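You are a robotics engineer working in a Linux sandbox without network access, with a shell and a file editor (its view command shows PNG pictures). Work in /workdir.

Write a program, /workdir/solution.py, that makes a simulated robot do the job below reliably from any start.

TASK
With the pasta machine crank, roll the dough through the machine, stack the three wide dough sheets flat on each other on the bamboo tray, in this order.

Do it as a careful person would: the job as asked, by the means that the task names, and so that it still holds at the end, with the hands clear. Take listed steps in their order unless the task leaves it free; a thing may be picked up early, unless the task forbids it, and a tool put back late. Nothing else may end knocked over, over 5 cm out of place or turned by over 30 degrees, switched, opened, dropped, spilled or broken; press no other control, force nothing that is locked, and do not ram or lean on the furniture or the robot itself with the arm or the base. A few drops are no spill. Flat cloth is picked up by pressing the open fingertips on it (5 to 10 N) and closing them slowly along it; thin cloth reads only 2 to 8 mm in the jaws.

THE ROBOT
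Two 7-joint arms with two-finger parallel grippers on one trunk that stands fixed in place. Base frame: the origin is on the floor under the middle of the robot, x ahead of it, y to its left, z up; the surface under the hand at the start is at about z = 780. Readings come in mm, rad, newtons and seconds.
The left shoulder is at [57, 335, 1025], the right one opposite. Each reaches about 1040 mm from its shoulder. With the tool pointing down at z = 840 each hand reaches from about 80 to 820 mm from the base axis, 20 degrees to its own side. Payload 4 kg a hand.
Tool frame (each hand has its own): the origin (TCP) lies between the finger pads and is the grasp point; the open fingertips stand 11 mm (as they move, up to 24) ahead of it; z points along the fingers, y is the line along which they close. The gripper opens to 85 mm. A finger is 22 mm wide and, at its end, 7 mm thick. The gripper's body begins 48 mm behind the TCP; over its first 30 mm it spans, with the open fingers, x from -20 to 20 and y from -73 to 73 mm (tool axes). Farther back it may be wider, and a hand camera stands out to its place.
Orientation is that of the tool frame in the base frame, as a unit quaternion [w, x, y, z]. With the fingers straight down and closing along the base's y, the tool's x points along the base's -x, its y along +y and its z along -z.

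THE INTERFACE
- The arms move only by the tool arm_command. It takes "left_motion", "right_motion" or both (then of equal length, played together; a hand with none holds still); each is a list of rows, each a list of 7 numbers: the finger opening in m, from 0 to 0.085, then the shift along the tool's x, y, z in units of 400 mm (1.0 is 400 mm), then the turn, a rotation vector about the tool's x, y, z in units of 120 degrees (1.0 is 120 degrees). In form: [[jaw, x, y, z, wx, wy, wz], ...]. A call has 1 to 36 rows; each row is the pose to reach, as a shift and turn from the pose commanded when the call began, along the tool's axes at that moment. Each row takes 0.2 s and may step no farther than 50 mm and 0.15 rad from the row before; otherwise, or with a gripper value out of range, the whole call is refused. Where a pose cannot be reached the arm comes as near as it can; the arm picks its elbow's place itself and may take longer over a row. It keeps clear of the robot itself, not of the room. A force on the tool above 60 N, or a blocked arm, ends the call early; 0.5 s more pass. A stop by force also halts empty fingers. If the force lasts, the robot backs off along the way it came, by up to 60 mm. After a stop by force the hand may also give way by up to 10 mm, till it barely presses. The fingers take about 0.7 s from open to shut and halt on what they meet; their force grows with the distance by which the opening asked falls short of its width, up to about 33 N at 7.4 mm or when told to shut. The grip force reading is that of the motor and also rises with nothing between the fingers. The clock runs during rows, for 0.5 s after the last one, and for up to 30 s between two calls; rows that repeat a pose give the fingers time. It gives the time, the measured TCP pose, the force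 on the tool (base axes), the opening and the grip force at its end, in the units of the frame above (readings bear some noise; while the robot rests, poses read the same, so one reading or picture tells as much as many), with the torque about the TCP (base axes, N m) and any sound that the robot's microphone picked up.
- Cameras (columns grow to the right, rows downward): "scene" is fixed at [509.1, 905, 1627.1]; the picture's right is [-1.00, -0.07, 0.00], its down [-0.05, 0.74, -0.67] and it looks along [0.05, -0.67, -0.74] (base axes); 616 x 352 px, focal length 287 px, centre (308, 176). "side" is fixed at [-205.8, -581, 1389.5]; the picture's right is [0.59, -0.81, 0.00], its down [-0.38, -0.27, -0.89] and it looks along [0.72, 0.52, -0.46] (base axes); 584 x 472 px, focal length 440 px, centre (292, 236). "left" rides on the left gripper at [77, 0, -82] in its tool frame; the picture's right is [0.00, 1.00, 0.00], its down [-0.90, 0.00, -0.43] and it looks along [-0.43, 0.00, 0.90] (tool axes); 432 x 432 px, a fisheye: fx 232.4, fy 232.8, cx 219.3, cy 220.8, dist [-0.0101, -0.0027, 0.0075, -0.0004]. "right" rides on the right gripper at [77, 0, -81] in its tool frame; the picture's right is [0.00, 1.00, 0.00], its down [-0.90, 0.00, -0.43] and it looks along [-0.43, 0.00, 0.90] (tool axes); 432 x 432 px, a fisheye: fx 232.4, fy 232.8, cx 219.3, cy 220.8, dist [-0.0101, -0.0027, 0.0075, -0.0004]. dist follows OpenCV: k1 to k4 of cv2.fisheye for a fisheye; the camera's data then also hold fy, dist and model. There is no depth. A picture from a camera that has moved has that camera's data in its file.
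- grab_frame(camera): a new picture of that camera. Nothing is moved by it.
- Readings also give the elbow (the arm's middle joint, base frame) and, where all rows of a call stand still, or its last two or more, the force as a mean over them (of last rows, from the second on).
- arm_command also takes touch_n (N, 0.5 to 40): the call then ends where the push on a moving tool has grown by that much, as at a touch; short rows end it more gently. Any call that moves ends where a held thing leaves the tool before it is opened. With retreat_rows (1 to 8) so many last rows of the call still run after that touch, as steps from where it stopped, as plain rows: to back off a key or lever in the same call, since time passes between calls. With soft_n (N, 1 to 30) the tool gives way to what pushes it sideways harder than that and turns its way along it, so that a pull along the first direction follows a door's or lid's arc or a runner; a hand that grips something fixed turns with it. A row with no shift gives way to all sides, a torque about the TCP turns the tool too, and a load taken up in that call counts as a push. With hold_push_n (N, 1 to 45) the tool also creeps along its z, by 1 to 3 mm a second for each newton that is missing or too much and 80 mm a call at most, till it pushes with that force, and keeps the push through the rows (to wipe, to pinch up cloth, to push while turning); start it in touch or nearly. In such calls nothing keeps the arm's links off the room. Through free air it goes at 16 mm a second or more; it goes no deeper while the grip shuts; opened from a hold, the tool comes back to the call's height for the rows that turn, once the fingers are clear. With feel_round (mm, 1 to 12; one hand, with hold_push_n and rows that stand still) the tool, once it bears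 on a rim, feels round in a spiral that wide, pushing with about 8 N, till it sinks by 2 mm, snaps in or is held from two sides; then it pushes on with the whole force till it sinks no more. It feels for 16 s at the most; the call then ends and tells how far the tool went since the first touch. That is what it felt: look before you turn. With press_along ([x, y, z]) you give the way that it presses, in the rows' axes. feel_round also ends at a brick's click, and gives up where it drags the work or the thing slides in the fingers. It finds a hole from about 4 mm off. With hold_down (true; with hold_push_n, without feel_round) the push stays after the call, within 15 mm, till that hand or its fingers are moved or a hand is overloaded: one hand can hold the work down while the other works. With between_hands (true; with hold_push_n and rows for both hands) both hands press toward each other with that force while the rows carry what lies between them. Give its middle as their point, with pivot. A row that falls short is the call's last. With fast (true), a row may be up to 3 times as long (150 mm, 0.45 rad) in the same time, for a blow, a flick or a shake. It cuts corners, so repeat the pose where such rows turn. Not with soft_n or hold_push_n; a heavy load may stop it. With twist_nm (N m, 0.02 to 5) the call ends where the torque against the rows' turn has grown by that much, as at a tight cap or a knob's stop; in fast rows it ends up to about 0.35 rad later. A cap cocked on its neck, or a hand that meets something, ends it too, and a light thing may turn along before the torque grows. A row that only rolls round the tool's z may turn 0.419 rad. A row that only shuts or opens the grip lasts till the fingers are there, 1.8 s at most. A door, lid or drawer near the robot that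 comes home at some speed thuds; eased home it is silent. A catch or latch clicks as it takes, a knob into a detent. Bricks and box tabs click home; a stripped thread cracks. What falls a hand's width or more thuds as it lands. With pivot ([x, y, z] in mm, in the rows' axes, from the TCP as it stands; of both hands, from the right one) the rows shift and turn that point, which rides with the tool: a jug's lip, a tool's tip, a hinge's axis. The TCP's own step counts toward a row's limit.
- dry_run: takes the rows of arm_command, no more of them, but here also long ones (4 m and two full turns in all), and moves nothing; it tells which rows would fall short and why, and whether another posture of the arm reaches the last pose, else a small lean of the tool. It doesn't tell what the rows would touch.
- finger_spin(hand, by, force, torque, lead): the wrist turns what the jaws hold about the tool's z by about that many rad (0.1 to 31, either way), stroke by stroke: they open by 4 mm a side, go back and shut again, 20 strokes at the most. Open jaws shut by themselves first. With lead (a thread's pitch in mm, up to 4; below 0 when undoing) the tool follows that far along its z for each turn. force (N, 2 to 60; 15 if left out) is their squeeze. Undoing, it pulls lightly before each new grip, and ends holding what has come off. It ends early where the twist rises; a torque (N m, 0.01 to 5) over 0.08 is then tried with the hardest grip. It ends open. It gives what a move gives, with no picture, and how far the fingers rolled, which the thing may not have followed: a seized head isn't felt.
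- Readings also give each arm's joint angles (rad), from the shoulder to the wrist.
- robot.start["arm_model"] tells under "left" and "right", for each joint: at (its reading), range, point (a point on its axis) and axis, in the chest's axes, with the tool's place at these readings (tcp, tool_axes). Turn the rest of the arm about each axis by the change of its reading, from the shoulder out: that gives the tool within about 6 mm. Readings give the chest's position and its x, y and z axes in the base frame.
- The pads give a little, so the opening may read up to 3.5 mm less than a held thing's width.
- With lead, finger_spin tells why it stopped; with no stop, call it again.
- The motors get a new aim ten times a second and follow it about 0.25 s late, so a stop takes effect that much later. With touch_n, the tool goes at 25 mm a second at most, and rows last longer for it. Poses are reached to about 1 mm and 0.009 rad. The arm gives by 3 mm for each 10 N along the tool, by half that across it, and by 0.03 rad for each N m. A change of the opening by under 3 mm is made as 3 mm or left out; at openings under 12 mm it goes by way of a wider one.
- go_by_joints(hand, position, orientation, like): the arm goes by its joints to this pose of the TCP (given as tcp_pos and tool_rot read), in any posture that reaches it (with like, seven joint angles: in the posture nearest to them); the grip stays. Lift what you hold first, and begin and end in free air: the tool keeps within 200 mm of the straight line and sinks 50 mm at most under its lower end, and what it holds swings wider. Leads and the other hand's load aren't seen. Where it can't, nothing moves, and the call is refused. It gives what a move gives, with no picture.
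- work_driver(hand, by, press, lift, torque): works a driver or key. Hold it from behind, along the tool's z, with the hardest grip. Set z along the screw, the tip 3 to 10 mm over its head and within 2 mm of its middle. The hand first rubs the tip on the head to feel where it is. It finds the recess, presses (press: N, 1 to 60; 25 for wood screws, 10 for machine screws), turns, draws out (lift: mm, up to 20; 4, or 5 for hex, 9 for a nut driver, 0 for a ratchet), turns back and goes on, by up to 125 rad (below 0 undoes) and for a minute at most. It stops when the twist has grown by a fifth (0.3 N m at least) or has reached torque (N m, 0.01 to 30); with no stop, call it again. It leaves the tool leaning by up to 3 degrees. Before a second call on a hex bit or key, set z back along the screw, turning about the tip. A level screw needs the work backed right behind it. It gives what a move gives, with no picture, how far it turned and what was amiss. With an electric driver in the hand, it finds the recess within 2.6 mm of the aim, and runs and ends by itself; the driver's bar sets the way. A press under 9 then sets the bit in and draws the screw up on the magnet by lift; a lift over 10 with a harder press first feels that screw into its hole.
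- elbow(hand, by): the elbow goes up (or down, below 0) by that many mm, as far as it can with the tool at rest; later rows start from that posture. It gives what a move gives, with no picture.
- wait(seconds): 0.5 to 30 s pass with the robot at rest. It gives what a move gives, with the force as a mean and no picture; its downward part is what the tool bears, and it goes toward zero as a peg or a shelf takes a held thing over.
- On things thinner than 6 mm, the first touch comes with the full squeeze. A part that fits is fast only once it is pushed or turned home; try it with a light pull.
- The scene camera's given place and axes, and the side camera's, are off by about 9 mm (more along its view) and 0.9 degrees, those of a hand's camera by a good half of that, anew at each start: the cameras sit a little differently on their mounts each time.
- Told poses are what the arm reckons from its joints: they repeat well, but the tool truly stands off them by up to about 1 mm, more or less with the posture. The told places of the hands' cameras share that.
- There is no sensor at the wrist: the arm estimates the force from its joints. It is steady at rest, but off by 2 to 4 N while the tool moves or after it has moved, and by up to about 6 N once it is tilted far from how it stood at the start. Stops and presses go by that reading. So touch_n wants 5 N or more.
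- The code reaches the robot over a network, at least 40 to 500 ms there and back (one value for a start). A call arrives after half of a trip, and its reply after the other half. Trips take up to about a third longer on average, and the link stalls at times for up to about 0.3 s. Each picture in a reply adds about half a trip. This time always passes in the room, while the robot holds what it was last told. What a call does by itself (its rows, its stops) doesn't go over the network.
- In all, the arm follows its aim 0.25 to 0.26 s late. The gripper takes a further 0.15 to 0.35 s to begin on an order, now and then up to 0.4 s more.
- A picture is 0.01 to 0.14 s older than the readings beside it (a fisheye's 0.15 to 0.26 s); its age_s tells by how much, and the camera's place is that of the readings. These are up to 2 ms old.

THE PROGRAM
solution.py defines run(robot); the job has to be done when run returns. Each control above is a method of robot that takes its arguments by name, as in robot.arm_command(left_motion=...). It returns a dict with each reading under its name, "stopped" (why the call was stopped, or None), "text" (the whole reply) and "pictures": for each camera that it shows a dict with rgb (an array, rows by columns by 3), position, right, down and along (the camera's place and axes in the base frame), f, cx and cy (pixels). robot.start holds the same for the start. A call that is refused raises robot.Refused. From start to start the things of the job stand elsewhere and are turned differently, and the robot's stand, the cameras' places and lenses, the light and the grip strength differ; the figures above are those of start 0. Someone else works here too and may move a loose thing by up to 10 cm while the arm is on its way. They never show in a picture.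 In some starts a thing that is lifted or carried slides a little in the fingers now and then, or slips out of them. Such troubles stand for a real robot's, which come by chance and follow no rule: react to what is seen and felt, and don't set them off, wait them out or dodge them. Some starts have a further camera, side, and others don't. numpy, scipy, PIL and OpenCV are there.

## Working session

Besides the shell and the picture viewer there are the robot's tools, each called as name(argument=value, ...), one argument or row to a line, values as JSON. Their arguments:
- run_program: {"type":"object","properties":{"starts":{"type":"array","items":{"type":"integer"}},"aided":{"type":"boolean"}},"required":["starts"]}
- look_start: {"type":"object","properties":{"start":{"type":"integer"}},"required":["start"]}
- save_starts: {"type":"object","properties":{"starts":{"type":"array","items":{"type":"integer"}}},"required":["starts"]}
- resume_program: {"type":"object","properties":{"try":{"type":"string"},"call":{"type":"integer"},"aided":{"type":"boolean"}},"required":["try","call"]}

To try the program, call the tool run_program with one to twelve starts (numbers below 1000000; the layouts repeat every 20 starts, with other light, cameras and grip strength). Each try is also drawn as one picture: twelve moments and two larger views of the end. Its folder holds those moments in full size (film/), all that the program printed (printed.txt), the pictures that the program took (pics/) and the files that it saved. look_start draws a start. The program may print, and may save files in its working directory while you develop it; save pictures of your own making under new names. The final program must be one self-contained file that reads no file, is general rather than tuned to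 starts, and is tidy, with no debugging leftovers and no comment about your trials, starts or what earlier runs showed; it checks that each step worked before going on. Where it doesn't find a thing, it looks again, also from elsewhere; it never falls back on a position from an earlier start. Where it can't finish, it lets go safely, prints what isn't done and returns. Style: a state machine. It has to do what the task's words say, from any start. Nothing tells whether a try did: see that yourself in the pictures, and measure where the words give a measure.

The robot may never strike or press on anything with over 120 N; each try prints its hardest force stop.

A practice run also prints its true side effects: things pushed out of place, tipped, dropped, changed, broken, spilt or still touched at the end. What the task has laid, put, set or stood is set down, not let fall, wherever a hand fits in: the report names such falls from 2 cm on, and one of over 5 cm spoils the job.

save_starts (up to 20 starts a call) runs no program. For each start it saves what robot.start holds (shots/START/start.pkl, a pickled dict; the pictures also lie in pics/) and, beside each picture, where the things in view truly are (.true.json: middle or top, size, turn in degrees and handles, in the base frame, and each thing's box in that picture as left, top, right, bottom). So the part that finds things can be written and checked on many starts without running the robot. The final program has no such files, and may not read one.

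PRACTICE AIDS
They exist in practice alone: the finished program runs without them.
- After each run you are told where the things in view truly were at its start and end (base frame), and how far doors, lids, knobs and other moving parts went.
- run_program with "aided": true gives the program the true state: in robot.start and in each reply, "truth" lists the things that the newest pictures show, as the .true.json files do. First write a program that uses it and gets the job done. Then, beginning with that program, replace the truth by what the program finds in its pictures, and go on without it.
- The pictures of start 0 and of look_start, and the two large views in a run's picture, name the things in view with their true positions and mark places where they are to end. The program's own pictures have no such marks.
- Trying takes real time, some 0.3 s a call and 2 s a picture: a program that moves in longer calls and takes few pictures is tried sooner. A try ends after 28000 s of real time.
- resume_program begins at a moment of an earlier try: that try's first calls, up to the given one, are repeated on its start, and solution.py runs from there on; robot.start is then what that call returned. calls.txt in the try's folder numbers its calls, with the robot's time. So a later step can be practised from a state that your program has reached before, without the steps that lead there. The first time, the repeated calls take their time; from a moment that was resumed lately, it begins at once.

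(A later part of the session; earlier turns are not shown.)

View /tmp/a.png

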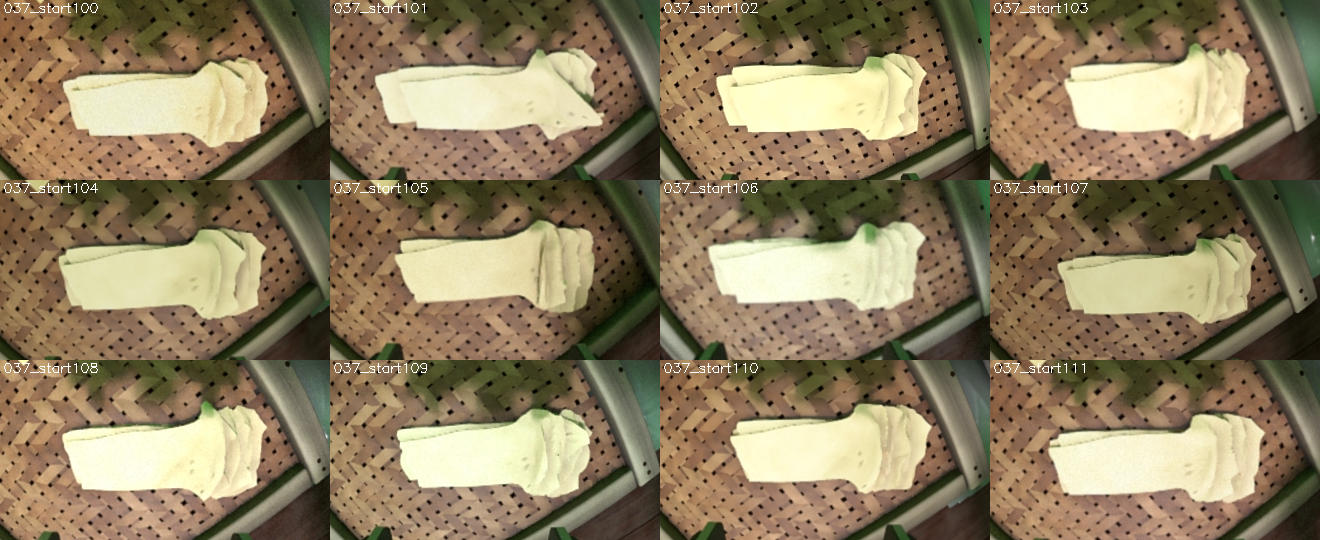

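```bash
cd /workdir && wc -l dev/main.py && sed -n 1,330p dev/main.py
```

```text
893 dev/main.py
"""Crank the dough through the pasta machine, then stack the three wide sheets on the bamboo tray.

The right hand turns the crank and carries each sheet by a fold pinched up near one end. The left
hand watches the tray and pats the folds flat. Lengths are in mm, angles in degrees, forces in N.
"""
from collections import Counter, namedtuple
from itertools import chain

import cv2
import numpy as np
from scipy import ndimage
from scipy.optimize import least_squares
from scipy.spatial.transform import Rotation

X, Y, Z = np.eye(3)
CAMERA_IN = np.diag([-1.0, 1.0, -1.0])   # fingers down, hand camera on the robot's side
CAMERA_OUT = np.diag([1.0, -1.0, -1.0])  # fingers down, hand camera on the far side

# Robot
WRIST_REACH = 724     # shoulder to wrist, with the elbow still a little bent
HAND_LENGTH = 334     # wrist to fingertips
TIP_REACH = 1042      # farthest level distance of the fingertips from the shoulder
WIDE_OPEN = 85

# Table and tray
TABLE = 780
TRAY_FLOOR = TABLE + 10
CLEAR = TABLE + 180   # empty fingertips pass over everything on the table
CRUISE = TABLE + 295  # so does a hanging sheet

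# Pasta machine
CRANK_RADIUS = 83
SHAFT_HEIGHT = TABLE + 100
FEED = np.array([195, -29, 21])     # from the middle of the handle's circle: along the shaft, forward, up
OUTLET = np.array([199, 75, -95])
STROKE = 30
MOST_TURNS = 5

# Sheets
SHEET_COUNT = 3
THICKNESS = 2.5
WHOLE_LENGTH = 178    # a sheet that looks shorter is partly hidden
PINCH_INSET = 42      # from the sheet's end to the middle of the open fingers
PINCH_SPAN = 58
PINCH_SHIFT = 16      # the fingers move inward while closing, so the short end is drawn in, not the body
GAPS = [5.8, 5.0, 4.3, 3.7, 3.7]               # openings that are tried on a fold, one after the other
THIN_GAPS = [3.4, 3.4, 3.2, 3.2, 3.0, 3.0, 2.7, 2.7]
REGRIP_SHIFTS = [9, -18, 9, 0]                 # along the fold, to dough that has not been squeezed yet
STAGGER = 13          # each fold lies this much farther along the stack, so that the folds don't pile up
PEEL = [(0, 15), (6, 30), (18, 50), (40, 80)]  # (along, up): lifts the fold without pulling on the sheet
RISE = [(-7, 33), (8, 55), (35, 87)]           # takes the open fingers off the fold and goes on in the same manner

Pose = namedtuple('Pose', 'tcp axes jaw')
Outline = namedtuple('Outline', 'centre axis length width area')
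Sheet = namedtuple('Sheet', 'head tail axis')  # it is held near its head; the axis points to its tail
Tray = namedtuple('Tray', 'corner axes')       # the floor's near right corner, and the two edges from there


class Trouble(Exception):
    """The job cannot go on."""


# ---------------------------------------------------------------------------------------- geometry

def unit(vector):
    return vector / np.linalg.norm(vector)


def level(vector):
    return vector * [1, 1, 0]


def at_height(point, z):
    return np.array([point[0], point[1], z])


def apart(a, b):
    return np.linalg.norm(level(a - b), axis=-1)


def turn(axis, degrees):
    return Rotation.from_rotvec(unit(axis) * np.radians(degrees)).as_matrix()


def yaw_of(direction):
    """The turn about the vertical that takes the base's y to this direction."""
    return np.degrees(np.arctan2(-direction[0], direction[1]))


def angle_between(a, b):
    return Rotation.from_matrix(a.T @ b).magnitude()


def tips_ahead(jaw):
    """How far the fingertips stand ahead of the TCP; they swing forward as they close."""
    return np.sqrt(57.5 ** 2 - (jaw / 2 - 5.5) ** 2) - 33


def by_tips(tips, axes, jaw):
    return Pose(tips - axes[:, 2] * tips_ahead(jaw), axes, jaw)


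def line(start, end, step):
    """Rows from one pose to another."""
    twist = Rotation.from_matrix(start.axes.T @ end.axes).as_rotvec()
    count = int(max(np.linalg.norm(end.tcp - start.tcp) / step, np.linalg.norm(twist) / 0.13)) + 1
    return [Pose(start.tcp + part * (end.tcp - start.tcp),
                 start.axes @ Rotation.from_rotvec(part * twist).as_matrix(),
                 start.jaw + part * (end.jaw - start.jaw)) for part in np.arange(1, count + 1) / count]


# -------------------------------------------------------------------------------------------- arms

class Kinematics:
    """The arm's model, used to choose a posture."""

    def __init__(self, start, side):
        model = start['arm_model'][side]
        chest, origin = np.array(start['chest axes']).T, np.array(start['chest position'])
        self.home = np.array(model['at'])
        self.low, self.high = np.array(model['range']).T
        self.points = np.array(model['point']) @ chest.T + origin
        self.hinges = np.array(model['axis']) @ chest.T
        self.tcp = chest @ model['tcp'] + origin
        self.axes = chest @ np.array(model['tool_axes']).T

    def forward(self, angles):
        """The TCP, the tool's axes and the elbow."""
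        turns = Rotation.from_rotvec(self.hinges * (angles - self.home)[:, None]).as_matrix()
        axes, shift, joints = np.eye(3), np.zeros(3), []
        for joint_turn, point in zip(turns, self.points):
            joints.append(axes @ point + shift)
            shift = shift + axes @ (point - joint_turn @ point)
            axes = axes @ joint_turn
        return axes @ self.tcp + shift, axes @ self.axes, joints[3]

    def posture(self, pose, seed, elbow_y=None):
        """Joint angles for the pose, near the six angles of the seed; the wrist rolls as it must."""
        def misfit(angles):
            tcp, axes, elbow = self.forward(angles)
            return np.r_[tcp - pose.tcp, 300 * Rotation.from_matrix(axes @ pose.axes.T).as_rotvec(),
                         0.3 * (angles[:6] - seed), 0 if elbow_y is None else 0.03 * (elbow[1] - elbow_y)]

        fits = [least_squares(misfit, [*seed, roll], bounds=(self.low + 0.1, self.high - 0.1), max_nfev=60)
                for roll in (-2.2, 0, 2.2)]
        return min(fits, key=lambda fit: fit.cost).x


class Arm:
    def __init__(self, robot, side):
        self.robot, self.side = robot, side
        self.shoulder = np.array([60, 330 if side == 'left' else -330, 1025.0])
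        self.kinematics = Kinematics(robot.start, side)
        self.camera_offset = np.zeros(3)  # how far the camera sits off its given place, in tool axes
        self.reply = robot.start
        self.aim = self.measured

    @property
    def measured(self):
        w, x, y, z = self.reply[f'{self.side}_tool_rot']
        return Pose(np.array(self.reply[f'{self.side}_tcp_pos'], float), Rotation.from_quat([x, y, z, w]).as_matrix(),
                    min(self.reply[f'{self.side}_grip_width'], WIDE_OPEN))

    @property
    def tips(self):
        tcp, axes, jaw = self.measured
        return tcp + axes[:, 2] * tips_ahead(jaw)

    @property
    def squeeze(self):
        return self.reply[f'{self.side}_grasp_force']

    @property
    def arrived(self):
        tcp, axes, _ = self.measured
        return np.linalg.norm(tcp - self.aim.tcp) < 5 and angle_between(axes, self.aim.axes) < 0.1

    @property
    def lost_load(self):
        return 'left the tool' in (self.reply['stopped'] or '')

    def look(self):
        picture = dict(self.robot.grab_frame(camera=self.side)['pictures'][self.side])
        picture['position'] = picture['position'] + self.aim.axes @ self.camera_offset
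        return picture

    def tilt_for(self, tips, reach=WRIST_REACH):
        """How far from the vertical the fingers must point outward to get there."""
        offset = tips - self.shoulder
        span = np.linalg.norm(offset, axis=-1)
        slack = np.arccos(np.clip((span ** 2 + HAND_LENGTH ** 2 - reach ** 2) / (2 * HAND_LENGTH * span), -1, 1))
        return np.degrees(np.maximum(0, np.arccos(-offset[..., 2] / span) - slack))

    def over(self, tips, jaw, yaw=0.0, tilt=None):
        """The pose with the fingertips there, pointing as nearly down as the reach allows."""
        tilt = self.tilt_for(tips) if tilt is None else tilt
        return by_tips(tips, turn(np.cross(tips - self.shoulder, Z), tilt) @ turn(Z, yaw) @ CAMERA_OUT, jaw)

    def play(self, poses, **options):
        """Goes through the poses, one a row. Tells whether it came to the end."""
        for first in range(0, len(poses), 36):
            part, (tcp, axes, _) = poses[first:first + 36], self.aim
            rows = [np.r_[np.clip(pose.jaw, 0, WIDE_OPEN) / 1000, axes.T @ (pose.tcp - tcp) / 400,
                          Rotation.from_matrix(axes.T @ pose.axes).as_rotvec() / np.radians(120)].tolist()
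                    for pose in part]
            self.reply = self.robot.arm_command(**{f'{self.side}_motion': rows}, **options)
            self.aim = part[-1]
            cut_short = bool(self.reply['stopped']) or ('out of reach' in self.reply['text'] and not self.arrived)
            if cut_short or 'hold_push_n' in options:
                self.aim = self.measured._replace(jaw=self.aim.jaw)
            if cut_short:
                return False
        return True

    def attempt(self, *poses, step=35, **options):
        """Goes in straight lines from pose to pose. Tells whether it came to the end."""
        return self.play([row for start, end in zip((self.aim,) + poses, poses) for row in line(start, end, step)],
                         **options)

    def move(self, *poses, step=35):
        if not self.attempt(*poses, step=step):
            raise Trouble(f"the {self.side} arm was held up ({self.reply['stopped'] or 'out of reach'})")

    def jaws(self, opening):
        self.play([self.aim._replace(jaw=opening)])

    def swing(self, pose, elbow_y=None):
        """Goes to the pose by its joints, with the elbow up, or leaning inward to elbow_y."""
        if elbow_y is None:
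            offset = pose.tcp - self.shoulder
            seed = [np.arctan2(offset[1], offset[0]) * self.kinematics.hinges[0, 2], 0.5, 0, 1.3, 0, 1.3]
        else:
            seed = [0.4, 0.5, 1.1, 1.4, -0.4, 1.5]
        x, y, z, w = Rotation.from_matrix(pose.axes).as_quat().tolist()
        self.reply = self.robot.go_by_joints(hand=self.side, position=pose.tcp.tolist(), orientation=[w, x, y, z],
                                             like=self.kinematics.posture(pose, seed, elbow_y).tolist())
        if self.reply['stopped']:
            self.aim = self.measured
            raise Trouble(f"the {self.side} arm was held up ({self.reply['stopped']})")
        self.aim = pose._replace(jaw=self.aim.jaw)

    def glide(self, yaw, stations, fast=False):
        """Moves without jerks through stations of (fingertips, yaw, mm a row), beginning at the given yaw."""
        knots = np.array([[*self.tips, yaw]] + [[*tips, station_yaw] for tips, station_yaw, _ in stations])
        lengths = np.linalg.norm(np.diff(knots[:, :3], axis=0), axis=1)
        times = np.r_[0, np.cumsum(lengths / [speed for _, _, speed in stations])]
        step_limit, turn_limit, tilt_rate = (147, 0.435, 11.5) if fast else (49, 0.145, 5.7)
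        while True:
            fine = np.arange(-2.9, times[-1] + 3.9, 0.1)
            path = np.array([np.interp(fine, times, column) for column in knots.T]).T
            path = ndimage.gaussian_filter1d(path, 13, axis=0, mode='nearest')[10::10]
            path[-1] = knots[-1]
            rows = np.arange(len(path))
            tilts = (self.tilt_for(path[:, :3]) - tilt_rate * abs(rows[:, None] - rows)).max(axis=1)
            poses = [self.over(point[:3], self.aim.jaw, point[3], tilt) for point, tilt in zip(path, tilts)]
            if all(np.linalg.norm(a.tcp - b.tcp) < step_limit and angle_between(a.axes, b.axes) < turn_limit
                   for a, b in zip(poses, poses[1:])):
                return self.play(line(self.aim, poses[0], 35) + poses[1:], **({'fast': True} if fast else {}))
            times *= 1.05


# ------------------------------------------------------------------------------------------ vision

def project(picture, points):
    """The column and row at which points of the base frame appear."""
    local = (points - picture['position']) @ np.array([picture['right'], picture['down'], picture['along']]).T
    if picture.get('model') == 'fisheye':
        radius = np.hypot(local[..., 0], local[..., 1]) + 1e-9
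        angle = np.arctan2(radius, local[..., 2])
        scale = angle * np.polyval([*picture['dist'][::-1], 1], angle ** 2) / radius
    else:
        scale = 1 / np.maximum(local[..., 2], 1)
    return np.stack([picture['cx'] + picture['f'] * scale * local[..., 0],
                     picture['cy'] + picture.get('fy', picture['f']) * scale * local[..., 1]], axis=-1)


class Plan:
    """A picture redrawn as seen from above, on a level square about a point."""

    def __init__(self, picture, centre, half, cell=1.0):
        steps = np.arange(-half, half, cell)
        self.cell = cell
        self.points = centre + steps[:, None, None] * X + steps[None, :, None] * Y
        pixels = project(picture, self.points).astype(np.float32)
        self.rgb = cv2.remap(np.asarray(picture['rgb'], np.float32), pixels, None, cv2.INTER_LINEAR)

    def colours(self, blur=1.0):
        return np.moveaxis(cv2.GaussianBlur(self.rgb, (0, 0), blur / self.cell), -1, 0)

    def morph(self, image, operation, size):
        width = int(size / self.cell) // 2 * 2 + 1
        disc = cv2.getStructuringElement(cv2.MORPH_ELLIPSE, (width, width))
        return cv2.morphologyEx(image.astype(np.uint8), operation, disc)

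    def patches(self, mask, least_area):
        """The points of each connected patch, largest first."""
        count, labels, stats, _ = cv2.connectedComponentsWithStats(mask.astype(np.uint8))
        found = [self.points[labels == label] for label in range(1, count)
                 if stats[label, cv2.CC_STAT_AREA] * self.cell ** 2 >= least_area]
        return sorted(found, key=len, reverse=True)

    def outline(self, patch):
        """The rectangle that has the patch's moments."""
        spread, axes = np.linalg.eigh(np.cov(patch[:, :2].T))
        width, length = np.sqrt(12 * np.maximum(spread, 0))
        return Outline(patch.mean(axis=0), np.r_[axes[:, 1], 0], length, width, len(patch) * self.cell ** 2)


def orange_things(plan):
    """Bright orange patches, together with their shaded sides and highlights."""
    red, green, blue = plan.colours()
    yellowish = (green - blue > 25) & (blue < 0.4 * red) & (red > 0.85 * green)
    bright = yellowish & (red > 125) & (green < 0.8 * red)
    mask = yellowish & plan.morph(bright, cv2.MORPH_DILATE, 15)
    patches = plan.patches(plan.morph(plan.morph(mask, cv2.MORPH_CLOSE, 11), cv2.MORPH_OPEN, 9), 400)
    return [shape for shape in map(plan.outline, patches) if shape.area < 8000]


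def find_handle(picture, near):
    rods = [shape for shape in orange_things(Plan(picture, near, 170)) if shape.length > 1.6 * shape.width]
    return min(rods, key=lambda shape: apart(shape.centre, near), default=None)


def triangulate(sightings):
    """From sightings of (camera place, tool axes, a point on the ray): the thing's place and the camera's offset."""
    terms, targets = [], []
    for place, axes, point in sightings:
        ray = unit(point - place)
        across = np.eye(3) - np.outer(ray, ray)
        terms.append(np.hstack([across, -across @ axes[:, :2]]))
```

```bash
cd /workdir && sed -n 330,900p dev/main.py
```

```text
        terms.append(np.hstack([across, -across @ axes[:, :2]]))
        targets.append(across @ place)
    answer = np.linalg.lstsq(np.vstack(terms), np.concatenate(targets), rcond=None)[0]
    return answer[:3], np.r_[answer[3:], 0]


def dough_on_table(plan):
    """Dough is warmer in colour than the mat, its glare and the flour, both in light and in shade."""
    red, green, blue = plan.colours()
    warmth = (red - blue) / (red + blue + 20)
    even = plan.morph(green, cv2.MORPH_GRADIENT, 5) < 12
    pale = plan.morph(even & (green > 120) & (red > 0.82 * green) & (red < 1.14 * green), cv2.MORPH_ERODE, 13) > 0
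    sample = np.sort(warmth[pale & (warmth < 0.3)])[-int(2500 / plan.cell ** 2):]
    if not len(sample):
        return np.zeros_like(pale)
    least = max(np.median(sample) - 0.07, np.median(sample) / 4, 0.008)
    return (warmth > least) & (green > 0.85 * red) & (red > 0.45 * green) & (green > 55)


def dough_cover(plan, start, axis, length):
    """The share of a narrow strip of the table that dough covers."""
    offsets = plan.points - (start + length / 2 * axis)
    strip = (abs(offsets @ axis) < length / 2) & (abs(offsets @ np.cross(Z, axis)) < 18)
    return dough_on_table(plan)[strip].mean()


def dough_piece_at(picture, place):
    plan = Plan(picture, place, 110)
    patches = plan.patches(plan.morph(dough_on_table(plan), cv2.MORPH_OPEN, 15), 1000)
    return any(apart(shape.centre, place) < 35 and shape.length < 105 for shape in map(plan.outline, patches))


def looks_like_sheet(plan, inside):
    """A sheet is pale and smooth and has sharp edges, unlike a shadow, a glare or a lump."""
    colours = plan.colours()
    steps = np.max([plan.morph(colour, cv2.MORPH_GRADIENT, 7) for colour in colours], axis=0)
    rim, core = plan.morph(inside, cv2.MORPH_GRADIENT, 3) > 0, plan.morph(inside, cv2.MORPH_ERODE, 13) > 0
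    return np.median(colours[1][inside]) > 130 and (steps[rim] > 25).mean() > 0.6 and (steps[core] < 14).mean() > 0.55


def find_sheets(plan, toward):
    """The wide sheets that lie on the table, each with its tail pointing more or less that way."""
    red = plan.colours()[0]
    mask = dough_on_table(plan)
    grooves, _ = ndimage.label(red < 0.88 * plan.morph(red, cv2.MORPH_CLOSE, 9), np.ones((3, 3)))
    for label, box in enumerate(ndimage.find_objects(grooves), 1):
        if max(grooves[box].shape) > 20:
            mask[box] &= grooves[box] != label
    depth = ndimage.distance_transform_edt(mask)
    cores, count = ndimage.label(depth > 14)
    distance, nearest = ndimage.distance_transform_edt(cores == 0, return_indices=True)
    owner = np.where(mask & (distance < 21), cores[tuple(nearest)], 0)
    sheets = []
    for inside in (owner == label for label in range(1, count + 1)):
        shape = plan.outline(plan.points[inside])
        if (110 < shape.length < 250 and 38 < shape.width < 85 and shape.area > 0.8 * shape.length * shape.width
                and looks_like_sheet(plan, inside)):
            axis = shape.axis * np.sign(shape.axis @ toward)
            offsets = plan.points[inside] - shape.centre
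            spine = offsets[abs(offsets @ np.cross(Z, axis)) < 10] @ axis
            head, tail = (at_height(shape.centre + end * axis, TABLE) for end in (spine.min(), spine.max()))
            sheets.append(Sheet(head, tail, axis))
    return sheets


def length_of(*sheets):
    return sum(apart(sheet.head, sheet.tail) for sheet in sheets)


def spot_tray(picture):
    """The middle of the largest stretch of light brown weave within reach."""
    plan = Plan(picture, np.array([600, 100, TRAY_FLOOR]), 900, 8.0)
    red, green, blue = plan.colours(8)
    weave = (red > 1.12 * green) & (green > 0.6 * red) & (abs(plan.points[..., 0] - 600) < 420)
    score = ndimage.uniform_filter(weave * green, int(280 / plan.cell))
    return plan.points.reshape(-1, 3)[score.argmax()] if score.max() > 35 else None


def find_tray(picture, near):
    plan = Plan(picture, at_height(near, TRAY_FLOOR), 400, 2.0)
    red, green, _ = plan.colours(3)
    redness = (red - green) / (red + green + 20)
    lit = (apart(plan.points, near) < 130) & (redness > 0.03) & (red > 80)
    if lit.sum() < 1000:
        return None
    mask = plan.morph(redness > np.median(redness[lit]) - 0.065, cv2.MORPH_OPEN, 10)
    for patch in plan.patches(mask, 35000):
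        _, sides, angle = cv2.minAreaRect(patch[:, :2].astype(np.float32))
        if apart(patch, near).min() < 60 and 220 < min(sides) and max(sides) < 470:
            axes = turn(Z, (angle + 45) % 90 - 45)
            return Tray(axes @ np.percentile(patch @ axes, 0.5, axis=0), axes)
    return None


def unchanged(before, after, centre):
    """Whether the fine pattern about a point is the same in two pictures."""
    plans = [Plan(picture, centre, 90) for picture in (before, after)]
    return np.corrcoef([(plan.colours(1.5)[0] - plan.colours(5)[0]).ravel() for plan in plans])[0, 1] > 0.75


def find_stack(picture, near, toward):
    plan = Plan(picture, near, 240)
    plan.rgb[plan.colours(2)[1] < 110] = 0
    return min(find_sheets(plan, toward), key=lambda stack: apart(stack.head, near), default=None)


def dough_on_tray(plan):
    """Dough is paler than the weave around it and less red."""
    red, green, _ = plan.colours(1.5)
    redness = (red - green) / (red + green + 20)
    weave = (redness > 0.09) & (red > 70)
    if not weave.any():
        return weave
    return (redness < np.median(redness[weave]) - 0.06) & (green > 1.15 * np.median(green[weave]))


def measure_stack(picture, head, axis):
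    """The length of the pile that begins there and the width of its middle part."""
    middle = head + 75 * axis
    plan = Plan(picture, middle, 160)
    for patch in plan.patches(plan.morph(plan.morph(dough_on_tray(plan), cv2.MORPH_CLOSE, 5), cv2.MORPH_OPEN, 33), 3000):
        if apart(patch, middle).min() < 5:
            along, across = (patch - middle) @ axis, (patch - middle) @ np.cross(Z, axis)
            return np.ptp(along), np.ptp(across[abs(along) < 35])
    return 0, 0


def lifted_area(before, after, tips):
    """How much dough shows around the raised fingertips where there was only the tray before."""
    old, new = (Plan(picture, tips, 30) for picture in (before, after))
    _, green, blue = new.colours(1.5)
    pale = (green > blue + 12) & (green > np.maximum(110, old.colours(1.5)[1] + 25))
    return int(new.morph(pale & (apart(new.points, tips) < 30), cv2.MORPH_OPEN, 5).sum())


# ----------------------------------------------------------------------------------- state machine

class Job:
    """Each state is a method that returns the next state, or None at the end."""

    def __init__(self, robot):
        self.robot = robot
        self.left, self.right = Arm(robot, 'left'), Arm(robot, 'right')
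        self.setbacks = Counter()
        self.faults = []
        self.hub = None        # the middle of the handle's circle
        self.machine = None    # its axes: along the shaft, forward, up
        self.spoke = None      # from the hub to the handle
        self.turns = 0
        self.rolled = False
        self.tray = None
        self.tray_view = None  # the left hand's latest picture of the tray
        self.spot = None       # where the held end of a sheet goes on the tray
        self.way = None        # from there along the stack
        self.sheet = None
        self.fold = None       # where the sheet in work has been pinched up
        self.regrips = 0
        self.stacked = 0

    def run(self):
        state = self.find_crank
        try:
            while state:
                state = state()
        except (Trouble, self.robot.Refused) as trouble:
            self.faults.append(str(trouble))
            self.let_go()
        self.report()

    def again(self, state, problem, limit=3):
        self.setbacks[problem, self.stacked] += 1
        if self.setbacks[problem, self.stacked] > limit:
            raise Trouble(problem)
        return state

    def room_views(self):
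        for camera in ('scene', 'side'):
            if camera in self.robot.start['pictures']:
                yield self.robot.grab_frame(camera=camera)['pictures'][camera]

    # Rolling

    def handle_leads(self):
        """Places at which to look for the handle: orange things in any view, then along the table's front."""
        front = np.array([450, -200, SHAFT_HEIGHT - 30.0])
        for picture in chain([self.right.look()], self.room_views()):
            for shape in orange_things(Plan(picture, front, 550, 2.0)):
                if 200 < shape.centre[0] < 700:
                    yield shape.centre
        for y in (-200, 0, 200):
            yield front + y * Y

    def sight_handle(self, near):
        """Views from two sides, with the hand turned two ways, give the handle and calibrate the hand's camera."""
        arm, pivot = self.right, at_height(near, SHAFT_HEIGHT - 30)
        above = (CRANK_RADIUS + 85) * Z
        try:
            arm.swing(Pose(pivot + above, CAMERA_IN, WIDE_OPEN), elbow_y=near[1] + 240)
        except self.robot.Refused:
            return None
        free_roll = -140 * np.sign(arm.reply['right_joint angles'][6])
        sightings, directions = [], []
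        for lean, roll in ((-22, 0), (8, 0), (8, free_roll), (-22, free_roll)):
            pose = Pose(pivot + turn(X, lean) @ above, turn(X, lean) @ turn(Z, roll) @ CAMERA_IN, WIDE_OPEN)
            arm.attempt(pose, pose)
            picture = arm.look()
            rod = find_handle(picture, near)
            if rod is None:
                return None
            sightings.append((picture['position'], arm.aim.axes, rod.centre))
            directions.append(rod.axis * np.sign(rod.axis[0]))
        handle, offset = triangulate(sightings)
        if abs(handle[2] - SHAFT_HEIGHT) > CRANK_RADIUS + 15 or np.linalg.norm(offset) > 25:
            return None
        arm.camera_offset = arm.camera_offset + offset
        return handle, unit(np.mean(directions, axis=0))

    def view_machine(self, hub):
        pose = Pose(hub + self.machine @ [170, 60, 150], self.machine @ CAMERA_IN, WIDE_OPEN)
        self.right.move(pose, pose)
        return self.right.look()

    def find_crank(self):
        for near in self.handle_leads():
            sighting = self.sight_handle(near)
            if sighting is None:
                continue
            handle, shaft = sighting
            if self.hub is None:
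                self.machine = np.column_stack([shaft, np.cross(Z, shaft), Z])
                aside = np.sqrt(max(CRANK_RADIUS ** 2 - (handle[2] - SHAFT_HEIGHT) ** 2, 0))
                hubs = [at_height(handle + side * aside * self.machine[:, 1], SHAFT_HEIGHT) for side in (-1, 1)]
                self.hub = next((hub for hub in hubs
                                 if dough_piece_at(self.view_machine(hub), hub + self.machine @ FEED)), None)
            if self.hub is not None:
                shaft = self.machine[:, 0]
                self.spoke = CRANK_RADIUS * unit(handle - self.hub - (handle - self.hub) @ shaft * shaft)
                return self.turn_crank
        raise Trouble('the pasta machine with its dough was not found')

    def turn_crank(self):
        """One whole turn. The hand rolls with the handle for a stroke, then opens a little and rolls back."""
        arm, shaft = self.right, self.machine[:, 0]
        upright = self.machine @ CAMERA_IN
        leaning = turn(shaft, -18) @ upright

        def on_handle(angle, jaw, roll=0.0, back=0.0):
            axes = turn(shaft, roll) @ leaning
            return Pose(self.hub + turn(shaft, angle + roll) @ self.spoke - back * axes[:, 2], axes, jaw)

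        def above(pose):
            return Pose(at_height(pose.tcp, SHAFT_HEIGHT + 150), upright, pose.jaw)

        arm.swing(above(on_handle(0, 50)), elbow_y=self.hub[1] + 330)
        arm.move(on_handle(0, 50, back=70))
        turned = 0
        going = arm.attempt(on_handle(0, 44), step=15)
        while going and turned < 360:
            going = (arm.play([on_handle(turned, 12, roll) for roll in np.linspace(0, STROKE, 6)])
                     and 16 < arm.measured.jaw < 30)
            if going:
                outward = unit(arm.aim.tcp - self.hub)
                self.hub = self.hub + 0.6 * ((arm.measured.tcp - arm.aim.tcp) @ outward) * outward
                turned += STROKE
                going = arm.attempt(arm.aim._replace(jaw=34), on_handle(turned, 34))
        arm.jaws(50)
        clear = arm.aim._replace(tcp=arm.aim.tcp - 60 * arm.aim.axes[:, 2])
        arm.move(clear, above(clear))
        if not going:
            return self.again(self.find_crank, 'the crank could not be turned')
        self.turns += 1
        return self.check_rolled

    def check_rolled(self):
        """The dough has left the feed and lies at the outlet; a second turn frees its tail from the rollers."""
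        if self.turns >= 2:
            picture = self.view_machine(self.hub)
            waiting, out = (dough_piece_at(picture, self.hub + self.machine @ place) for place in (FEED, OUTLET))
            self.rolled = out and not waiting
        return self.choose_spot if self.rolled or self.turns == MOST_TURNS else self.turn_crank

    # Stacking

    def tray_leads(self):
        for picture in self.room_views():
            if (middle := spot_tray(picture)) is not None:
                yield middle
        for y in (450, 250, 650):
            yield np.array([650, y, TRAY_FLOOR])

    def sight_tray(self):
        for near in self.tray_leads():
            self.left.swing(self.left.over(at_height(near - [90, 45, 0], TABLE + 250), WIDE_OPEN))
            self.tray_view = self.left.look()
            if tray := find_tray(self.tray_view, near):
                return tray
        raise Trouble('the bamboo tray was not found')

    def choose_spot(self):
        """The stack is to lie in the corner nearest to the right arm, pointing away from its shoulder."""
        self.tray = corner, axes = self.sight_tray()
        inset = np.clip(TIP_REACH - 190 - apart(corner, self.right.shoulder), 85, 120)
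        self.spot = corner + inset * axes @ unit(X + Y)
        self.way = unit(level(self.spot - self.right.shoulder))
        if self.stacked:
            stack = find_stack(self.tray_view, self.spot, self.way)
            if stack is None:
                raise Trouble('the stack was not found again on the tray')
            self.spot, self.way = at_height(stack.head + 28 * stack.axis, TRAY_FLOOR), stack.axis
        if apart(self.spot, self.right.shoulder) > TIP_REACH - 100:
            raise Trouble('the tray is too far away to lay a sheet flat on it')
        return self.find_sheet

    def sheet_leads(self):
        """Places from which to look for sheets: around the likeliest one, then between the machine and the tray."""
        likely = (self.sheet.head + self.sheet.tail) / 2 if self.sheet else np.array([680, self.hub[1] + 220, TABLE])
        for shift in (30 * Y, 120 * Y, 60 * X - 40 * Y):
            yield likely + shift
        for x in (680, 500):
            for y in np.arange(self.hub[1] + 220, self.tray.corner[1], 180):
                yield np.array([x, y, TABLE])

    def table_about(self, near):
        """A view of the table that leaves out the machine, the rolled dough and the tray."""
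        plan = Plan(self.right.look(), at_height(near, TABLE + THICKNESS), 260)
        plan.rgb[((plan.points - self.hub) @ self.machine[:, 1] < OUTLET[1])
                 | (apart(plan.points, self.hub + self.machine @ OUTLET) < 70)
                 | ((plan.points - self.tray.corner) @ self.tray.axes > -45).all(axis=-1)] = 0
        return plan

    def close_view(self):
        """The table as seen from straight above the end of the sheet that is pinched."""
        arm, (head, tail, axis) = self.right, self.sheet
        pose = arm.over(head + 50 * axis - 40 * np.cross(axis, Z) + 120 * Z, WIDE_OPEN, yaw_of(axis))
        arm.move(pose, pose)
        return self.table_about((head + tail) / 2)

    def find_sheet(self):
        """Takes the nearest sheet. Glare may hide part of one, so it looks from other places while any is missing."""
        arm, sheets = self.right, []
        for views, near in enumerate(self.sheet_leads(), 1):
            pose = arm.over(at_height(near, CLEAR), WIDE_OPEN)
            if angle_between(arm.aim.axes, pose.axes) > 2:
                arm.swing(arm.over(at_height(near, CLEAR + 70), WIDE_OPEN))
            arm.move(pose, pose)
            sheets = max(sheets, find_sheets(self.table_about(near), self.way), key=lambda found: length_of(*found))
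            whole = sum(length_of(sheet) > WHOLE_LENGTH for sheet in sheets)
            if whole >= SHEET_COUNT - self.stacked or (sheets and views >= 3):
                self.sheet = min(sheets, key=lambda sheet: apart(sheet.tail, arm.shoulder))
                return self.confirm_sheet
        raise Trouble('no further sheet was found')

    def confirm_sheet(self):
        """A last look, which may show more of the sheet, or that someone has moved it."""
        plan = self.close_view()
        for seen in find_sheets(plan, self.sheet.axis):
            if apart(seen.head, self.sheet.head) < 25 and length_of(seen) > length_of(self.sheet) + 10:
                self.sheet = seen
        head, _, axis = self.sheet
        if dough_cover(plan, head + 8 * axis, axis, 100) > 0.9 and dough_cover(plan, head - 28 * axis, axis, 20) < 0.3:
            self.fold = head + (PINCH_INSET + PINCH_SHIFT) * axis
            return self.pinch
        return self.again(self.find_sheet, 'a sheet was not where it had been seen')

    def at_fold(self, jaw, height, along=0.0):
        """The pose with the lowest corner of the fingertips that high above the table."""
        arm, axis = self.right, self.sheet.axis
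        axes = arm.over(self.fold, jaw, yaw_of(axis), arm.tilt_for(self.fold + 8 * Z, WRIST_REACH + 7)).axes
        return by_tips(self.fold + along * axis + (height + abs(axes[2, :2]) @ [11, 7]) * Z, axes, jaw)

    def pinch(self):
        """Presses the open fingertips on the sheet and closes them slowly, so that a fold rises between them."""
        arm, axis = self.right, self.sheet.axis

        def fingers(jaw, height):
            return self.at_fold(jaw, height, -PINCH_SHIFT * (jaw - 8) / (PINCH_SPAN - 8))

        hover = arm.over(self.fold - PINCH_SHIFT * axis + 45 * Z, PINCH_SPAN, yaw_of(axis))
        arm.move(hover, hover)
        arm.move(fingers(PINCH_SPAN, 7), step=20)
        arm.attempt(fingers(PINCH_SPAN, -6), step=2, touch_n=5)
        height = arm.measured.tcp[2] - fingers(PINCH_SPAN, 0).tcp[2]
        arm.play([fingers(jaw, height) for jaw in np.linspace(PINCH_SPAN, 8, 16)[1:]],
                 hold_push_n=6, press_along=(-arm.aim.axes[2]).tolist())
        arm.play([fingers(8, 3.5)] * 2)
        return self.watch_tray

    def watch_from_aside(self):
        axes = turn(self.way, -20) @ turn(Z, yaw_of(self.way) + 90) @ CAMERA_OUT
        pose = by_tips(self.on_stack(-20, 150, 210), axes, WIDE_OPEN)
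        self.left.move(pose, pose)

    def watch_tray(self):
        """Makes sure that nobody has moved the tray. Then the left hand stands aside and watches the stack."""
        if not unchanged(self.tray_view, self.left.look(), self.on_stack(70, 0)):
            self.choose_spot()
        self.watch_from_aside()
        self.tray_view = self.left.look()
        return self.grip

    def grip(self):
        """Tightens no more than it must, as a hard grip makes the dough cling to the fingers. From then on it
        asks for just under the opening reached, so that the fingers stay as they are."""
        arm = self.right
        for gap in GAPS + THIN_GAPS * (self.regrips > 2):
            arm.jaws(gap + 6.5)
            arm.jaws(gap)
            if arm.squeeze > 1.2 and arm.measured.jaw < 5.3:
                arm.play([arm.aim._replace(jaw=max(arm.measured.jaw - 0.6, THICKNESS))] * 4)
                if 0.9 < arm.squeeze < 8 and arm.measured.jaw > THICKNESS - 0.6:
                    return self.lift
        return self.regrip

    def lift(self):
        arm, axis, yaw = self.right, self.sheet.axis, yaw_of(self.sheet.axis)
        peel = [(self.fold + along * axis + up * Z, yaw, 18) for along, up in PEEL]
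        if arm.glide(yaw, peel) and self.holds_sheet():
            return self.carry
        arm.glide(yaw, [station for station in peel[:0:-1] if station[0][2] < arm.tips[2]]
                  + [(self.fold + 3 * axis + 24 * Z, yaw, 18)])
        return self.regrip

    def holds_sheet(self):
        """The force on so soft a thing is close to the reading's noise, so a low reading is taken again."""
        for _ in range(3):
            if self.right.squeeze > 0.35:
                return True
            self.right.play([self.right.aim])
        return False

    def regrip(self):
        """Lets go of the fold, and takes it again if the sheet still lies as it did."""
        arm, axis = self.right, self.sheet.axis
        arm.jaws(34)
        arm.move(arm.over(self.fold + 70 * Z, 34, yaw_of(axis)), step=15)
        if self.regrips == len(REGRIP_SHIFTS):
            raise Trouble('a sheet could not be picked up')
        self.regrips += 1
        if dough_cover(self.close_view(), self.fold + 15 * axis, axis, 80) < 0.85:
            return self.find_sheet
        self.fold = self.fold + REGRIP_SHIFTS[self.regrips - 1] * np.cross(Z, axis)
        hover = arm.over(self.fold + 70 * Z, 34, yaw_of(axis))
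        arm.move(hover, hover, hover, self.at_fold(34, 25), step=20)
        arm.attempt(self.at_fold(34, 3.5), step=4, touch_n=5)
        arm.play([arm.aim._replace(jaw=jaw) for jaw in np.linspace(34, 12, 7)])
        return self.watch_tray

    def carry(self):
        """Peels the sheet off, carries it hanging and lets its tail trail onto the stack, all in one go:
        dough stretches for as long as it hangs."""
        arm, axis = self.right, self.sheet.axis
        first, last = yaw_of(axis), yaw_of(self.way)
        hang = apart(self.sheet.tail, self.fold) + 4
        farthest = min(TIP_REACH - apart(self.on_stack(0, 0), arm.shoulder), hang + 45)
        airborne = self.fold + (hang - 42) * axis + hang * Z
        arrival = self.on_stack(farthest, hang + 30)
        course = unit(level(arrival - airborne))
        stations = [(airborne, first, 42),
                    (at_height(airborne + 125 * course, CRUISE), 0.7 * first + 0.3 * last, 70),
                    (at_height(arrival - 270 * course, CRUISE), 0.2 * first + 0.8 * last, 70),
                    (arrival, last, 56),
                    (self.on_stack(farthest - 10, hang + 18), last, 12),
                    (self.on_stack(hang - 55, hang - 25), last, 22),
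                    (self.on_stack(*PEEL[-1]), last, 18)]
        if arm.glide(first, stations, fast=True):
            return self.lay
        if not arm.lost_load:
            raise Trouble('the right arm was held up while it carried a sheet')
        arm.jaws(WIDE_OPEN)
        arm.move(arm.over(at_height(arm.tips, max(arm.tips[2], CLEAR)), WIDE_OPEN, first))
        return self.again(self.find_sheet, 'a sheet slipped out on the way', limit=2)

    def on_stack(self, along, up, across=0.0):
        """A place reckoned from where the fold of the sheet in work is to lie."""
        return (self.spot + (along + self.stacked * STAGGER) * self.way + across * np.cross(Z, self.way)
                + (up + self.stacked * THICKNESS) * Z)

    def lay(self):
        """The more the hand is tilted, the farther it draws back first, so that the short end is not tucked under."""
        arm, yaw = self.right, yaw_of(self.way)
        extra = 0.45 * arm.tilt_for(self.spot)
        room = 2 * self.stacked + 0.25 * extra
        curve = [(18 - 0.3 * extra, 52, 16), (5 - 0.9 * extra, 33 + room / 2, 16), (1 - extra, 25 + room, 5),
                 (-1 - 0.45 * extra, 16 + room, 5), (-2, 9 + room, 5)]
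        arm.glide(yaw, [(self.on_stack(along, up), yaw, speed) for along, up, speed in curve])
        arm.jaws(20)
        return self.withdraw

    def withdraw(self):
        """Rises in an arc over the sheet, while the left hand's camera checks that no dough comes along."""
        arm, yaw = self.right, yaw_of(self.way)
        arm.move(*(arm.over(self.on_stack(along, up), 20, yaw) for along, up in RISE), step=12)
        if lifted_area(self.tray_view, self.left.look(), arm.tips) > 100:
            return self.again(self.strip_fingers, 'a sheet clings to the fingers')
        back = arm.shoulder + 520 * self.way
        arm.move(arm.over(self.on_stack(-40, 140), 40, yaw), arm.over(at_height(back, CLEAR + 40), WIDE_OPEN, yaw),
                 arm.over(at_height(self.fold - 60 * X, CLEAR), WIDE_OPEN))
        return self.flatten

    def strip_fingers(self):
        """Sets the dough down again. The left fingers hold it on both sides of the right ones, which pull out."""
        left, right, yaw = self.left, self.right, yaw_of(self.way)
        right.move(*(right.over(self.on_stack(along, up), 14, yaw) for along, up in RISE[::-1]),
                   right.over(self.on_stack(-9, 11 + 2 * self.stacked), 14, yaw, 34), step=12)
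        axes = turn(np.cross(Z, self.way), 28) @ turn(Z, yaw + 90) @ CAMERA_OUT
        far, near, close, down = (by_tips(self.on_stack(-15, 8 + self.stacked) - back * axes[:, 2], axes, 29)
                                  for back in (130, 55, 25, 0))
        left.move(far, near)
        left.move(close, step=8)
        left.attempt(down, step=3, touch_n=5)
        right.move(right.aim._replace(tcp=right.aim.tcp - 44 * right.aim.axes[:, 2]), step=45)
        left.move(near, far, step=15)
        self.watch_from_aside()
        return self.withdraw

    def flatten(self):
        """The left fingertips, turned across the sheet, pat the fold down from its ends to its middle."""
        arm, yaw = self.left, yaw_of(self.way) + 90
        crest, low = -3 - 0.2 * self.right.tilt_for(self.spot), 4.5 + self.stacked
        arm.move(arm.over(self.on_stack(crest, 120), 50, yaw), arm.over(self.on_stack(crest, 40), 50, yaw))
        for jaw in (50, 14):
            raised, down = (arm.over(self.on_stack(crest, up), jaw, yaw) for up in (34, low))
            arm.move(raised, raised, raised, down, down, raised, step=6)
        return self.check_stack

    def check_stack(self):
        arm = self.left
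        pose = arm.over(self.on_stack(60, 130, 15), WIDE_OPEN, yaw_of(self.way))
        arm.move(arm.aim._replace(tcp=arm.aim.tcp + 30 * Z), pose, pose)
        self.tray_view = arm.look()
        length, width = measure_stack(self.tray_view, self.on_stack(0, THICKNESS), self.way)
        self.stacked, self.regrips = self.stacked + 1, 0
        if not (130 < length < 250 and width < 85):
            self.faults.append(f'sheet {self.stacked} does not lie flat and in line on the stack')
        return self.find_sheet if self.stacked < SHEET_COUNT else self.stand_clear

    # Ending

    def stand_clear(self):
        self.left.move(self.left.over(at_height(self.spot + [-100, 150, 0], CRUISE), WIDE_OPEN))

    def let_go(self):
        """Sets down whatever is held, opens the fingers and raises both hands."""
        for arm in (self.right, self.left):
            try:
                if arm.measured.jaw < 8:
                    fall = max(0, arm.tips[2] - TRAY_FLOOR - 10)
                    arm.attempt(arm.aim._replace(tcp=arm.aim.tcp - fall * Z), step=5, touch_n=5)
                arm.jaws(max(arm.measured.jaw, 40))
                rise = max(0, CLEAR + 60 - arm.tips[2])
                arm.attempt(arm.aim._replace(tcp=arm.aim.tcp + rise * Z), step=15)
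            except self.robot.Refused as refusal:
                self.faults.append(str(refusal))

    def report(self):
        if not self.rolled:
            self.faults.append('the dough was not seen to come through the machine')
        if self.stacked < SHEET_COUNT:
            self.faults.append(f'only {self.stacked} of {SHEET_COUNT} sheets are stacked')
        print('Not done: ' + '; '.join(self.faults) if self.faults else 'The dough is rolled and the sheets are stacked.')


def run(robot):
    Job(robot).run()
```

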